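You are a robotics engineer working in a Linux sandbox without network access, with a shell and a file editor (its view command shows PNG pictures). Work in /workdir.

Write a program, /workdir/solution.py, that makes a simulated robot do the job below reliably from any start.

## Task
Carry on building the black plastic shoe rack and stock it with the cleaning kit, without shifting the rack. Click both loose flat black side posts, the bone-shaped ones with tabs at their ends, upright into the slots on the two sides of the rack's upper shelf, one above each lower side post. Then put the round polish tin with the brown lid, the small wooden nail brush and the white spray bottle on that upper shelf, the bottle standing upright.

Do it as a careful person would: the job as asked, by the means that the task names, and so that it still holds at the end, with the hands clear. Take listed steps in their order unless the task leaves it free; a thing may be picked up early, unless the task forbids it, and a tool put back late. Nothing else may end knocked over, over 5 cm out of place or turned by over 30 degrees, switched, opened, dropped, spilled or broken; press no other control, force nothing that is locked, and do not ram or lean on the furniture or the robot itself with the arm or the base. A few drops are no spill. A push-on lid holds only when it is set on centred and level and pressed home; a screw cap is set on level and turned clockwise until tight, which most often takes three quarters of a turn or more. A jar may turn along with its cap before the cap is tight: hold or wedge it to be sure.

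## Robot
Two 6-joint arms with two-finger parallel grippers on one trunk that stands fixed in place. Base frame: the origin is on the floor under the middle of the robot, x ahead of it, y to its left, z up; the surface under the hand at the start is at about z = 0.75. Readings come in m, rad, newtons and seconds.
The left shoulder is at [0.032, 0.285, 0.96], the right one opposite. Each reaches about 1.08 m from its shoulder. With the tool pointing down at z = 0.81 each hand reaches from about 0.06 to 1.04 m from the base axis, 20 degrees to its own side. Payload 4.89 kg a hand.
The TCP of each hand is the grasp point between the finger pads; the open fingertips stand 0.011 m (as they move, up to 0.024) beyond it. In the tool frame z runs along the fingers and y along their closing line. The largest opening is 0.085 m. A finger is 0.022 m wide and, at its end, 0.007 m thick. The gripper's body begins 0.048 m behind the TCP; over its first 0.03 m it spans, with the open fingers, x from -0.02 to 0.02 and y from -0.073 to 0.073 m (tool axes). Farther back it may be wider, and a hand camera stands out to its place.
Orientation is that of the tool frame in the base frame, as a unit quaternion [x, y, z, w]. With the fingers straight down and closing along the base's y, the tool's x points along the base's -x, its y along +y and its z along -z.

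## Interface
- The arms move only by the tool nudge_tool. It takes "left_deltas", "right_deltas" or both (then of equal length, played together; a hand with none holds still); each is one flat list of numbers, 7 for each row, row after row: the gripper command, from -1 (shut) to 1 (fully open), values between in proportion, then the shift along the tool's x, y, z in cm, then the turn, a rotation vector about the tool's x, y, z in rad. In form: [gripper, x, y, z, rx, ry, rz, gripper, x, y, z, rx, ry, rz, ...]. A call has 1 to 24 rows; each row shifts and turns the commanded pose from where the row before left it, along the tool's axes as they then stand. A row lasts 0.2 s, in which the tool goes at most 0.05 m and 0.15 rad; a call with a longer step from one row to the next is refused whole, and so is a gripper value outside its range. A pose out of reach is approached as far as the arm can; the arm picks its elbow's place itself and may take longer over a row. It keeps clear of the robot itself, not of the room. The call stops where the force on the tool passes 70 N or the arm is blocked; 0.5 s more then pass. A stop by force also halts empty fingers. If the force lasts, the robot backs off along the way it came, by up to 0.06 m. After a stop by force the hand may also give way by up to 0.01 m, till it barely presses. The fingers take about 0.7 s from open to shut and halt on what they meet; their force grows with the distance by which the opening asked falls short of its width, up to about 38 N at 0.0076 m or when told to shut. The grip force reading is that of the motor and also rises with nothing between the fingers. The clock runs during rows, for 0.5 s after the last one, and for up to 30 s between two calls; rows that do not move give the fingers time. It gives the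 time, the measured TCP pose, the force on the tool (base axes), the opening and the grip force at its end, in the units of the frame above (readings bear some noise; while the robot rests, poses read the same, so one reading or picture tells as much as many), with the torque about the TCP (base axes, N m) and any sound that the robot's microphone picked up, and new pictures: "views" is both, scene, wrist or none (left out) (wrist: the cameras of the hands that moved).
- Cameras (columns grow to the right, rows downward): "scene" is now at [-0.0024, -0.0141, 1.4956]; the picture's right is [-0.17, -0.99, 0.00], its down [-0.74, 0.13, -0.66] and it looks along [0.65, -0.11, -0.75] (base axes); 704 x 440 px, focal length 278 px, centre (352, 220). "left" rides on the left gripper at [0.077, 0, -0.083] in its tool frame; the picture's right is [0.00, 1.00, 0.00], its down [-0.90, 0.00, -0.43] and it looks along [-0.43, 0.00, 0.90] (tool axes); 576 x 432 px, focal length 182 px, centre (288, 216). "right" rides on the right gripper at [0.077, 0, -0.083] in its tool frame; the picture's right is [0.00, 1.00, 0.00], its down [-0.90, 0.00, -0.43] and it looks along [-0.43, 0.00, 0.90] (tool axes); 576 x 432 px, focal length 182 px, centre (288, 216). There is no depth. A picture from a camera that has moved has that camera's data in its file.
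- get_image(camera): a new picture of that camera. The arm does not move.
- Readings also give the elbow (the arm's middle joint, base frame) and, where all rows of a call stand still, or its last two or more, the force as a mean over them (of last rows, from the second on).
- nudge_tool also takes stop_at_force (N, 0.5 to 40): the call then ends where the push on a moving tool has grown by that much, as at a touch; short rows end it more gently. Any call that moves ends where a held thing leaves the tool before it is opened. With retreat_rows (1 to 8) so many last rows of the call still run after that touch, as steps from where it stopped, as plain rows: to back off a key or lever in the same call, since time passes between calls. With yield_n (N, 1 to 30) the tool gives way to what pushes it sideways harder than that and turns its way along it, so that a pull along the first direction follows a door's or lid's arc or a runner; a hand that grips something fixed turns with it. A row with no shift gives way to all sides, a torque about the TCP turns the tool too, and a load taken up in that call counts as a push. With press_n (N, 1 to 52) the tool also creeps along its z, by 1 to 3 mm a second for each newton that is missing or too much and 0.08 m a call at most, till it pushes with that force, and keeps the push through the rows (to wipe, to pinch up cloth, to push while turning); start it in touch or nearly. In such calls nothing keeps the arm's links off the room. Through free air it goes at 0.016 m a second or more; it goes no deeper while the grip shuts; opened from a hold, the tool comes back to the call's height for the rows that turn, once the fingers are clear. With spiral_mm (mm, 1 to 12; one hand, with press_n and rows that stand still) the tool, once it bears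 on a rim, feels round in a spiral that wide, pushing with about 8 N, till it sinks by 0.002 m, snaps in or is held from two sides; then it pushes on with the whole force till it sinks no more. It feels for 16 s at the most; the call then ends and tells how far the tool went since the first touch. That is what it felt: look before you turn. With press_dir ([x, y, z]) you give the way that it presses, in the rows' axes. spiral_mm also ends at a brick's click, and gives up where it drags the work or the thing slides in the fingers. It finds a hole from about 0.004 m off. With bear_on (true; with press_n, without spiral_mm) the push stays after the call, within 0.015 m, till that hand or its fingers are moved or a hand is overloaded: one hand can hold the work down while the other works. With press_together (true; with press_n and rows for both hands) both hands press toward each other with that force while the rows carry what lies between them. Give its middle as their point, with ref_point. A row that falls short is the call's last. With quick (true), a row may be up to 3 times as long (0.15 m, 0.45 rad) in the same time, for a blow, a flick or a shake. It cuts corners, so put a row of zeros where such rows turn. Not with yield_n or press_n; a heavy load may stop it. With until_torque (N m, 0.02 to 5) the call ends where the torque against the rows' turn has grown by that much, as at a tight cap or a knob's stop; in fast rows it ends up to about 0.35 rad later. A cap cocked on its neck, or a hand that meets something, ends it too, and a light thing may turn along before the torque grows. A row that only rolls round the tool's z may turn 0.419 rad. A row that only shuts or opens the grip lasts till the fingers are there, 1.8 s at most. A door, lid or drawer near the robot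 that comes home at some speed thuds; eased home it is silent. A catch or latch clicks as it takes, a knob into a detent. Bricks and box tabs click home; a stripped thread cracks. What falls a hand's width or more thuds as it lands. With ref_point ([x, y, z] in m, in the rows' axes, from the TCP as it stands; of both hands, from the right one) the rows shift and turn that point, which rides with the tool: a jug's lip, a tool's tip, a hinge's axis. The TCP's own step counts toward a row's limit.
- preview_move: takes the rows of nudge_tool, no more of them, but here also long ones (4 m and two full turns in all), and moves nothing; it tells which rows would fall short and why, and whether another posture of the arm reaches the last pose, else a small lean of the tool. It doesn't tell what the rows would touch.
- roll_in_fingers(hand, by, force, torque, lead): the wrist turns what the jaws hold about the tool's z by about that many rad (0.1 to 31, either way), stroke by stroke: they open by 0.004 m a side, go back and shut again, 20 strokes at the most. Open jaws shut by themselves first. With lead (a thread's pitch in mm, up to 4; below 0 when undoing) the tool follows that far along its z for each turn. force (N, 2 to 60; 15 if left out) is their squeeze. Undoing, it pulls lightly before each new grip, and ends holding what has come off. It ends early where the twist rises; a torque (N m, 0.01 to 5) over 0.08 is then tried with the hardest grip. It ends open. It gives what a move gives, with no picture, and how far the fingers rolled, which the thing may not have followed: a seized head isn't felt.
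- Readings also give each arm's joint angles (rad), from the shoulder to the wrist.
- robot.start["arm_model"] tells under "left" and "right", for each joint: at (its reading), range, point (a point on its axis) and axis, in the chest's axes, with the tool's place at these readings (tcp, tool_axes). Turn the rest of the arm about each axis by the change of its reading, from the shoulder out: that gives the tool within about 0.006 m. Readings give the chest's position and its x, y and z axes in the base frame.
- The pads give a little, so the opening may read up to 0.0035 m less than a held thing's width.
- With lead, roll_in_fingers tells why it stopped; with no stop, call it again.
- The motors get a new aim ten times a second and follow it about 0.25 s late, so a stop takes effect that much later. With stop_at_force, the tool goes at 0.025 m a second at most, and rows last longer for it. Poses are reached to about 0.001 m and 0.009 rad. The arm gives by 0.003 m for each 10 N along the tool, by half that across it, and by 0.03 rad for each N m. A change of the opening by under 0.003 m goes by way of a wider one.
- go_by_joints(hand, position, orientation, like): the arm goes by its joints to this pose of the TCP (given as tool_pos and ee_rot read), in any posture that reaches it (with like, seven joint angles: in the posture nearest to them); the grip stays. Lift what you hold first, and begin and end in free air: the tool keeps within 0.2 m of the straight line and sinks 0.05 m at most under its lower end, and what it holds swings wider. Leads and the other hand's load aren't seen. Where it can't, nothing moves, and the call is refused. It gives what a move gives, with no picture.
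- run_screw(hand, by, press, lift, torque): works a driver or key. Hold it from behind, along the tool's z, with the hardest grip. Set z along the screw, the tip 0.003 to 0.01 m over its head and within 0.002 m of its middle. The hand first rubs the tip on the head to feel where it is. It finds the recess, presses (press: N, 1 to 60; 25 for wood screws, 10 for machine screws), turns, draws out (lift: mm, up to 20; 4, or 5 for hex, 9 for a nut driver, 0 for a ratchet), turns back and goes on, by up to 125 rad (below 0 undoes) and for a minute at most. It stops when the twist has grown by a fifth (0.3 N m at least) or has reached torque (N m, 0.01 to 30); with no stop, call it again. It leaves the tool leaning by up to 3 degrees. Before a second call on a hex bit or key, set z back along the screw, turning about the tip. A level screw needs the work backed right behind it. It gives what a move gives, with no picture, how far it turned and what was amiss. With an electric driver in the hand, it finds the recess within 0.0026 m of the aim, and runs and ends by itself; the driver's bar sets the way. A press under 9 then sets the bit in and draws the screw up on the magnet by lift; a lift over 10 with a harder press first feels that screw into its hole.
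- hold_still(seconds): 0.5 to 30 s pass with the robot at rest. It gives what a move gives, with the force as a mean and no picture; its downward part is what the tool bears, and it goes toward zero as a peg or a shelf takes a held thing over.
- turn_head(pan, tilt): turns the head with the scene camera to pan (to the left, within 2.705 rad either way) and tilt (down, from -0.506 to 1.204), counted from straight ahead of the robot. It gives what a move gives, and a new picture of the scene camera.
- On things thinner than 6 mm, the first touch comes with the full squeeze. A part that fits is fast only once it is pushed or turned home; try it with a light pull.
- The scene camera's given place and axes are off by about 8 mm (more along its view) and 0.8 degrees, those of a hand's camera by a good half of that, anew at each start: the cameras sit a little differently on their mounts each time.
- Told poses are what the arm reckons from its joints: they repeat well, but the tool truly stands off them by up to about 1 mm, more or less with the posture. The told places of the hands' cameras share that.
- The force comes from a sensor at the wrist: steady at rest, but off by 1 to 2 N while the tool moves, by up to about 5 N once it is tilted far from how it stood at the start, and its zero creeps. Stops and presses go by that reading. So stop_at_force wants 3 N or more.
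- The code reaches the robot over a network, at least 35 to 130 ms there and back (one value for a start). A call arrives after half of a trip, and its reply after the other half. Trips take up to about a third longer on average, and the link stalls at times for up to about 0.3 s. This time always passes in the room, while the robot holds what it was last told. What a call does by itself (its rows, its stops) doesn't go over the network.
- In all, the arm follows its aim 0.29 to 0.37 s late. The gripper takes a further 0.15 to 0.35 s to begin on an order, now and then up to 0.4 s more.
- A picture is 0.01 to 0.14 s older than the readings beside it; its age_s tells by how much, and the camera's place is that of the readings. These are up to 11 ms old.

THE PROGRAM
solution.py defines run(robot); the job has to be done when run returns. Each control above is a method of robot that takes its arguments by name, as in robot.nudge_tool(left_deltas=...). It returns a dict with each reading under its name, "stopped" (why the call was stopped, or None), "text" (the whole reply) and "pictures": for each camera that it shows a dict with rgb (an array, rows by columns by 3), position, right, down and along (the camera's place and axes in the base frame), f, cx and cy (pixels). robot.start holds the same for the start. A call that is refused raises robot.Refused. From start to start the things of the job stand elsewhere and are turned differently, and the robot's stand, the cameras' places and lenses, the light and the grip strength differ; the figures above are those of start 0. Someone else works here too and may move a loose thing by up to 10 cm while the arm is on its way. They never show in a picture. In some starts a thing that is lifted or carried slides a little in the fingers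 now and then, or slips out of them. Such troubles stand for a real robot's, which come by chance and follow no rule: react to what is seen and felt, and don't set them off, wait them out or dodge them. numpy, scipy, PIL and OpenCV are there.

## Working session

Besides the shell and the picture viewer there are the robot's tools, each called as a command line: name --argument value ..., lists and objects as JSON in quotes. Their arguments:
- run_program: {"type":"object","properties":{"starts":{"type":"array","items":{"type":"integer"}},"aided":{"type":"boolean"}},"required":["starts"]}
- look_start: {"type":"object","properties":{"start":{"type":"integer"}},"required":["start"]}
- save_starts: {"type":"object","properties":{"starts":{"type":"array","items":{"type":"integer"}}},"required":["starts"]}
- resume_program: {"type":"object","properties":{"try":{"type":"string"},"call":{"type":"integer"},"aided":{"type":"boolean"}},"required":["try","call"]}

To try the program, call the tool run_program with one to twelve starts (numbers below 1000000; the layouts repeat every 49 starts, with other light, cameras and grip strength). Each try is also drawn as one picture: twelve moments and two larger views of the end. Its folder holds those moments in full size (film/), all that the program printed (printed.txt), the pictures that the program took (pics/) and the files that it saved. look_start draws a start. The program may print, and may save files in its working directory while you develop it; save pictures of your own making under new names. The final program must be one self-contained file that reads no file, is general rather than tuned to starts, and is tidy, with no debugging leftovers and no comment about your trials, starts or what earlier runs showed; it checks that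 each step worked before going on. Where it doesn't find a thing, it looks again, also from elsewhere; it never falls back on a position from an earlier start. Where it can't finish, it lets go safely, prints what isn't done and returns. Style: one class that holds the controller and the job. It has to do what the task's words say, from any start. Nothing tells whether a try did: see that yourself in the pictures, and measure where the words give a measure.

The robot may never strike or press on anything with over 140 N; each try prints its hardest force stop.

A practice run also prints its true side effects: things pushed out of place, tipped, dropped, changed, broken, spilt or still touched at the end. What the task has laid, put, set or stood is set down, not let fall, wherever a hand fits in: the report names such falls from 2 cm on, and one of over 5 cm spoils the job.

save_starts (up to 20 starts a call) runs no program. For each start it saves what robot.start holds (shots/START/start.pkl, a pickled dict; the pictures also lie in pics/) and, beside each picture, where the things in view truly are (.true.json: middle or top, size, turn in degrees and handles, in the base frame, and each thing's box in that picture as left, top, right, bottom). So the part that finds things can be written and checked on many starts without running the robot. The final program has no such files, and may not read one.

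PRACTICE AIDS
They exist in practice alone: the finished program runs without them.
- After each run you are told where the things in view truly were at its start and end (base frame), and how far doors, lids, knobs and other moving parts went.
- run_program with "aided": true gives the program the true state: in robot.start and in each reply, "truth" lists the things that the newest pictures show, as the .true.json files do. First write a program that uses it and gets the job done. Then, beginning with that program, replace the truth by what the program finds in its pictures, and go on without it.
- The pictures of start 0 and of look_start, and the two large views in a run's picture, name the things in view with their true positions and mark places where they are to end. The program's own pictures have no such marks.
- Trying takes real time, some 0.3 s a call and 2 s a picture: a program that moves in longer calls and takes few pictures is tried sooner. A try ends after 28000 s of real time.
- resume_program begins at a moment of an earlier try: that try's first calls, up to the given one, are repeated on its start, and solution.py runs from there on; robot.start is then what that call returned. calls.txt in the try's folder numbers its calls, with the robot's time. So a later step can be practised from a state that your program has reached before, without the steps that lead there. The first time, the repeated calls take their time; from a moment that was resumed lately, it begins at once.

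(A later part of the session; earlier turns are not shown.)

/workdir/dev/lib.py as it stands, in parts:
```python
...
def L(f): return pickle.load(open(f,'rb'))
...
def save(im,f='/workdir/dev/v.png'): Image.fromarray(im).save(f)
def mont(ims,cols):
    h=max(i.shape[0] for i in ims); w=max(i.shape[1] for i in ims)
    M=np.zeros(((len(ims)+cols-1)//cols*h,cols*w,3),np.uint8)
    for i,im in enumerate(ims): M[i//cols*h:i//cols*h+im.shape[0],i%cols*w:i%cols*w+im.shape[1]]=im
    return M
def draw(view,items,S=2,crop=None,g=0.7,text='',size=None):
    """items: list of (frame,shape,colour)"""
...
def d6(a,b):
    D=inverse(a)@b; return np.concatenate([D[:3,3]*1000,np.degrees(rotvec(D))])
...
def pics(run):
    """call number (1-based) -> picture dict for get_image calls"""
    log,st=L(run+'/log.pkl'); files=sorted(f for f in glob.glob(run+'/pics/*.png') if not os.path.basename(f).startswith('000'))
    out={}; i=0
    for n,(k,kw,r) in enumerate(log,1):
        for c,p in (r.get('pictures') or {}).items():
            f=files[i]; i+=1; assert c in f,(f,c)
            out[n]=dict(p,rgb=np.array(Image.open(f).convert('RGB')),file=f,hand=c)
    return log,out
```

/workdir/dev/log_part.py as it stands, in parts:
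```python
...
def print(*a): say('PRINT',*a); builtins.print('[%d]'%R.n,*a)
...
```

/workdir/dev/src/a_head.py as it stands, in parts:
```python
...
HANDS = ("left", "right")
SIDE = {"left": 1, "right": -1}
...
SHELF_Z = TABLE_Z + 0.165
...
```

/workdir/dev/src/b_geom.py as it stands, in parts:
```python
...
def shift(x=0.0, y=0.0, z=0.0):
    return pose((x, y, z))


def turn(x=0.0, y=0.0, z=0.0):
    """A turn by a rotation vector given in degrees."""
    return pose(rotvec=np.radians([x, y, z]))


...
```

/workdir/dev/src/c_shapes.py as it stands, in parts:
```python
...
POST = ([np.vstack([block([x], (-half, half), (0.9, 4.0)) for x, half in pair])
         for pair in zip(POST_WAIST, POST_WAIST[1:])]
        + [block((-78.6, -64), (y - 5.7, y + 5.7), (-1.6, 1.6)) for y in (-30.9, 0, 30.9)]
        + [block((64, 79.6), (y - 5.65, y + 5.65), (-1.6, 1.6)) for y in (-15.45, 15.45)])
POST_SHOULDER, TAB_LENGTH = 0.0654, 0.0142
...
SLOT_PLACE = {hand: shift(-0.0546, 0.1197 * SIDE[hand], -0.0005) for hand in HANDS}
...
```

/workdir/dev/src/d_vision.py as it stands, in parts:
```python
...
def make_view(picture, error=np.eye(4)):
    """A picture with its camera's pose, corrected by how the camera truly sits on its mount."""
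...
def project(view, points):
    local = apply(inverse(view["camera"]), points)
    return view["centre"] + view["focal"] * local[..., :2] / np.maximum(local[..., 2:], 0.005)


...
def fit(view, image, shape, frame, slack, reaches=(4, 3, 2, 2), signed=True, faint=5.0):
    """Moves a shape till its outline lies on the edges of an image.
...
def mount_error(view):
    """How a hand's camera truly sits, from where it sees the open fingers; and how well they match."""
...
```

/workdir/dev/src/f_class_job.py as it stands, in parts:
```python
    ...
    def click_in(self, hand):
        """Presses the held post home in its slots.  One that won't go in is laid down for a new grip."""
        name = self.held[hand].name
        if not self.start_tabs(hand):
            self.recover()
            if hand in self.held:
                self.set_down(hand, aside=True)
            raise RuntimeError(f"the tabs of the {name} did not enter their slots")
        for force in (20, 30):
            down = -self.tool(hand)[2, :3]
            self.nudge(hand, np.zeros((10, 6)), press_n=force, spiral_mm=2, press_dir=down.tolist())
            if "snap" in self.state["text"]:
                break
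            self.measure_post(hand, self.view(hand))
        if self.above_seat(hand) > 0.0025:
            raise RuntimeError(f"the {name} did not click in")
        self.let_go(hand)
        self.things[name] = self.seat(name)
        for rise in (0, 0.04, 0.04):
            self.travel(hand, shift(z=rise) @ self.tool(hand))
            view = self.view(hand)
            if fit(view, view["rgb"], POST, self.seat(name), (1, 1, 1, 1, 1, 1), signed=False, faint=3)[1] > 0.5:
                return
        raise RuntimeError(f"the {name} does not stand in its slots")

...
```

View /workdir/runs/028_start107/film.png

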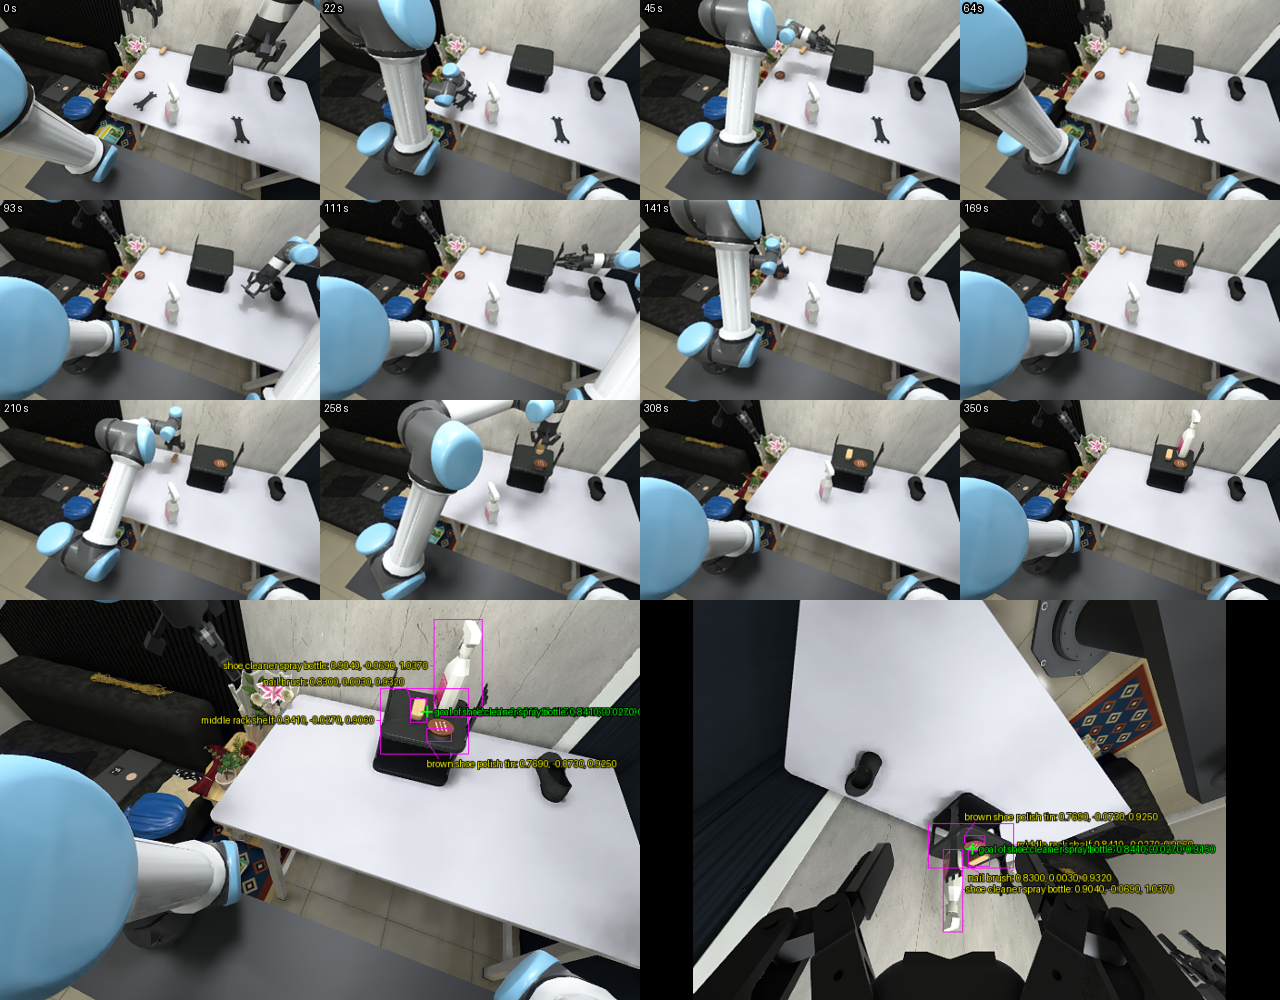

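```bash
cd /workdir/dev; cat > t54.py <<'E'
from lib import *
racks={104:(.842,-.078),105:(.893,-.076),106:(.792,-.077),107:(.841,-.027),108:(.842,-.077),109:(.793,-.077),112:(.842,-.076),113:(.842,-.078),114:(.892,-.127),115:(.842,-.127),146:(.792,-.127),160:(.893,-.126)}
ims=[]
for s,c in racks.items():
    out=[]
    for h in HANDS:
        f=sorted(glob.glob(f'/workdir/runs/028_start{s}/pics/*_{h}.png'))[-1]
        j=json.load(open(f[:-4]+'.json')); v=make_view(dict(j,rgb=np.array(Image.open(f).convert('RGB'))))
        v=make_view(dict(j,rgb=np.array(Image.open(f).convert('RGB'))),mount_error(v)[0])
        rack=shift(*c,SHELF_Z)@turn(z=2)
        side=h; seat=rack@SLOT_PLACE[side]@shift(z=POST_SHOULDER)@turn(z=90*SIDE[side])@turn(y=90)
        F,found,seen=fit(v,v['rgb'],POST,seat,(2,2,2,2,2,2),signed=False,faint=3)
        out.append(f'{h}: found {found:.2f} off {d6(seat,F).round(1)}')
        p=project(v,np.array([[*c,0.97]]))[0]; r=68
        ims.append(draw(v,[],crop=[int(p[0]-r),int(p[1]-r),int(p[0]+r),int(p[1]+r)],size=260,g=0.5,text=f'{s} {h}'))
    print(s,*out)
save(mont(ims,6))
E
python3 t54.py
```

```text
104 left: found 0.72 off [-0.9 -3.5  3.2 -0.2  0.6  0.4] right: found 0.90 off [ 1.  -1.   0.2  0.   0.9 -0.2]
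105 left: found 0.87 off [ 0.1  0.4  0.1  1.1 -1.2  1.2] right: found 0.88 off [ 0.8  0.2  1.3  0.3  0.8 -0.4]
106 left: found 0.90 off [-1.2 -0.4  0.1  0.3  0.6  0.2] right: found 0.91 off [-0.  -0.3 -0.6  0.6  0.7  0.3]
107 left: found 0.79 off [ 0.4 -3.4  3.9  0.6  0.7  1.2] right: found 0.91 off [ 2.  -1.2  0.3  0.7 -0.  -0.4]
108 left: found 0.86 off [ 2.  -0.8  2.1  0.2 -0.7  0.8] right: found 0.84 off [-0.  -0.7 -2.  -0.2  1.2 -0.2]
109 left: found 0.84 off [ 0.1  0.6  0.4  0.6 -0.6  0.9] right: found 0.79 off [-0.3  0.5 -0.3  0.1  1.1  0.2]
112 left: found 0.67 off [ 1.3 -1.8  2.1 -1.8 -1.8 -3. ] right: found 0.83 off [ 0.7 -0.5 -0.8  0.1  0.9 -0.4]
113 left: found 0.87 off [ 1.1  0.9  0.3  0.7 -0.3  0.8] right: found 0.86 off [ 0.8 -1.2 -0.8  0.7  0.2 -0.4]
114 left: found 0.80 off [ 0.8 -0.2  0.9  0.8 -1.2  0.8] right: found 0.87 off [-0.5 -0.8 -1.7  0.3  0.2 -0.2]
115 left: found 0.79 off [ 0.6 -1.3  1.8  0.4 -0.8  1. ] right: found 0.83 off [ 0.1 -0.1  0.4  0.6  0.9 -0. ]
146 left: found 0.80 off [ 2.5 -0.6  1.7  0.3 -1.1  0.4] right: found 0.86 off [ 0.8 -0.6  0.1  0.8  0.8  0.2]
160 left: found 0.88 off [-0.7 -1.   0.7  0.2  0.3  0.3] right: found 0.86 off [ 0.4 -1.  -0.7  0.2  1.1 -0.2]
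```

View /workdir/dev/v.png

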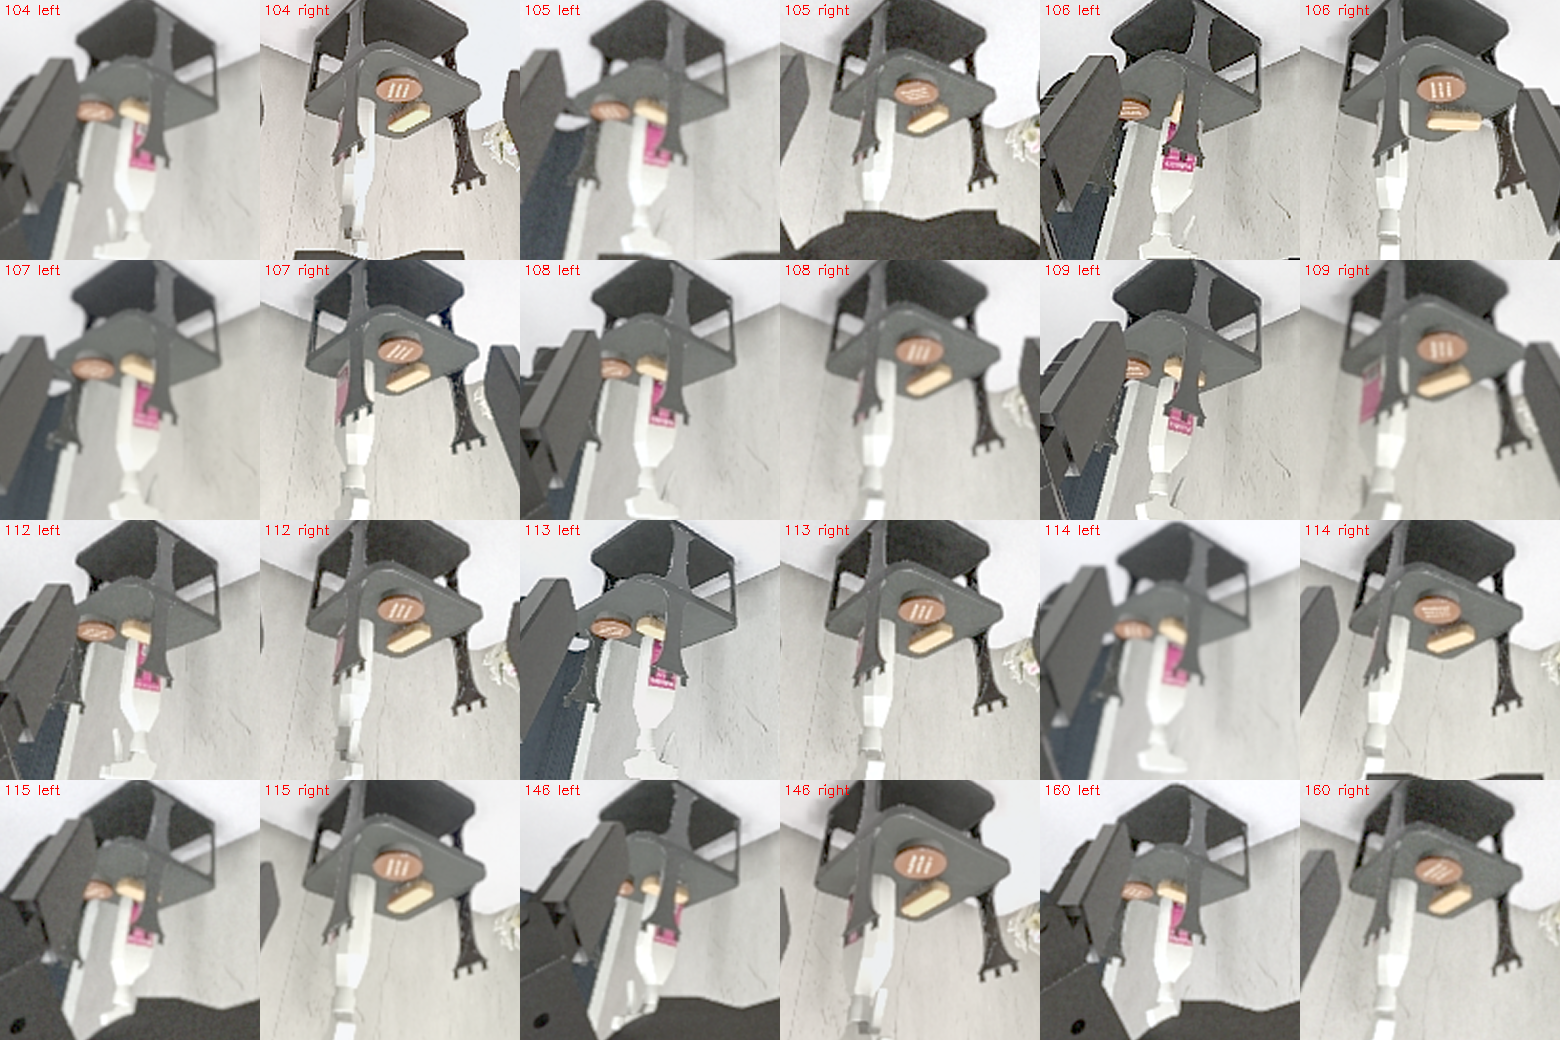

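```bash
cd /workdir/dev; python3 - <<'E'
from lib import *
for b in ('025','026','027'):
    out=[]
    for run in sorted(glob.glob(f'/workdir/runs/{b}_start*')):
        log,_=L(run+'/log.pkl')
        out.append(''.join('S' if 'snap' in r.get('text','') else '-' for k,kw,r in log if 'spiral_mm' in kw))
    print(b,out)
log,_=L('/workdir/runs/027_start90/log.pkl')
print([r['text'][:330] for k,kw,r in log if 'spiral_mm' in kw][0])
run='/workdir/runs/028_start109'
fs=[f for f in sorted(glob.glob(run+'/pics/*_left.png'))]
print([os.path.basename(f) for f in fs])
fs=[f for f in fs if 90<=int(os.path.basename(f)[:3])<=135]
ims=[]
for f in fs:
    im=np.array(Image.open(f).convert('RGB').resize((480,360))); cv2.putText(im,os.path.basename(f),(5,20),0,0.6,(255,0,0),2); ims.append(im)
save(mont(ims,3))
E
```

```text
025 ['SS', 'SS', 'SS', 'SS', 'SS', 'SS', 'SS', 'SS', 'SS', 'SS', 'SS', 'SS']
026 ['SS', 'SS', 'SS', 'SS', 'SS', 'SS', 'SS', 'SS', 'SS', 'SS', 'SS', 'SS']
027 ['SS', 'SS', 'SS', 'SS', 'SS', 'SS', 'SS', 'SS', 'SS', 'SS', 'SS', 'SS']
time_s: 52.5
left_tool_pos: [0.8327, 0.0635, 0.9644]
left_ee_rot: [0.577, -0.553, 0.434, 0.416]
left_contact_force: [0.4, 1.6, -0.4]
left_mean force: [0.27, 1.78, 7.56]
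left_wrist_torque: [-0.52, -0.1, 0.04]
left_opening: 0.0425
left_gripper_force: 36.8
left_joint angles: [-0.012, 0.887, 0.0, 1.241, 2.225, 0.283, 1.674]
left_elb
['000_left.png', '004_left.png', '008_left.png', '015_left.png', '020_left.png', '022_left.png', '033_left.png', '037_left.png', '070_left.png', '074_left.png', '089_left.png', '092_left.png', '097_left.png', '109_left.png', '113_left.png', '127_left.png', '129_left.png', '149_left.png']
```

View /workdir/dev/v.png

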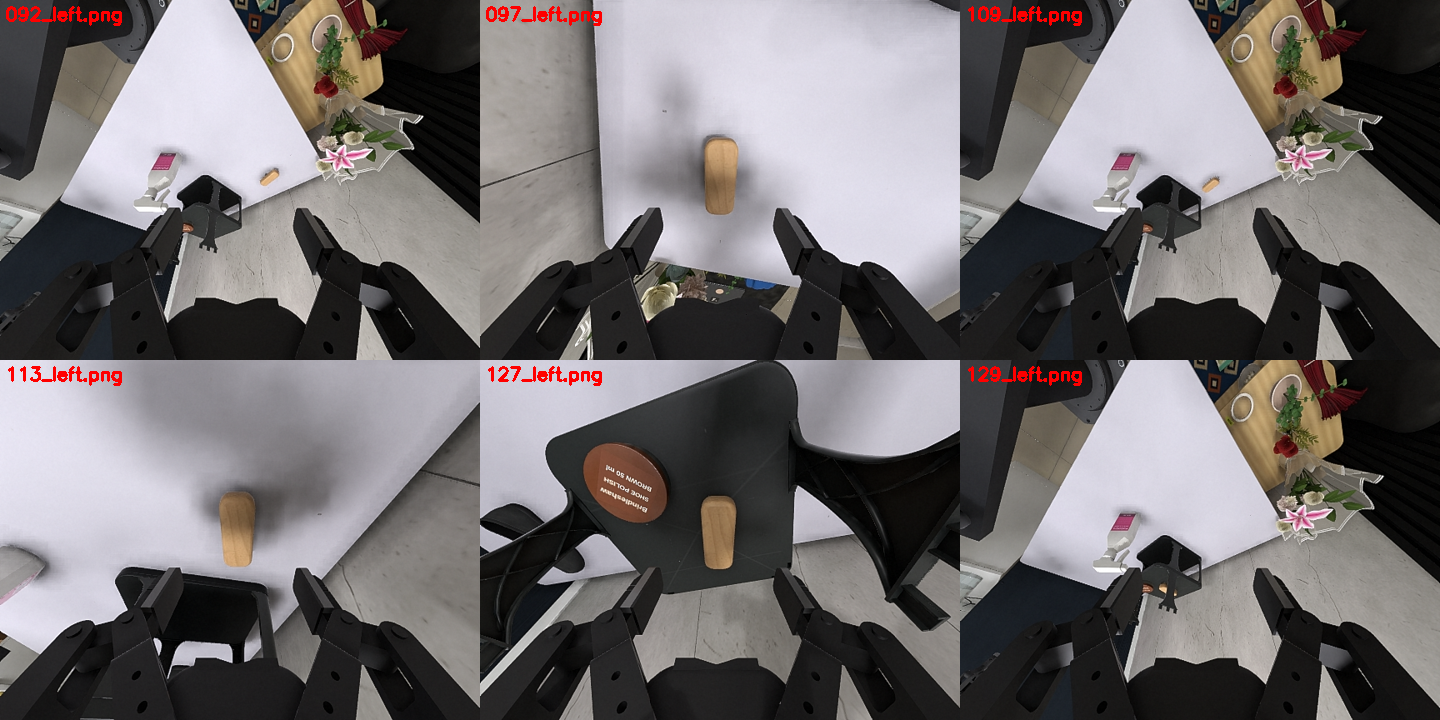

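```bash
cd /workdir; cmp solution.py runs/028_start160/solution.py && echo "solution.py is the version just tried"
```

```text
solution.py is the version just tried
```

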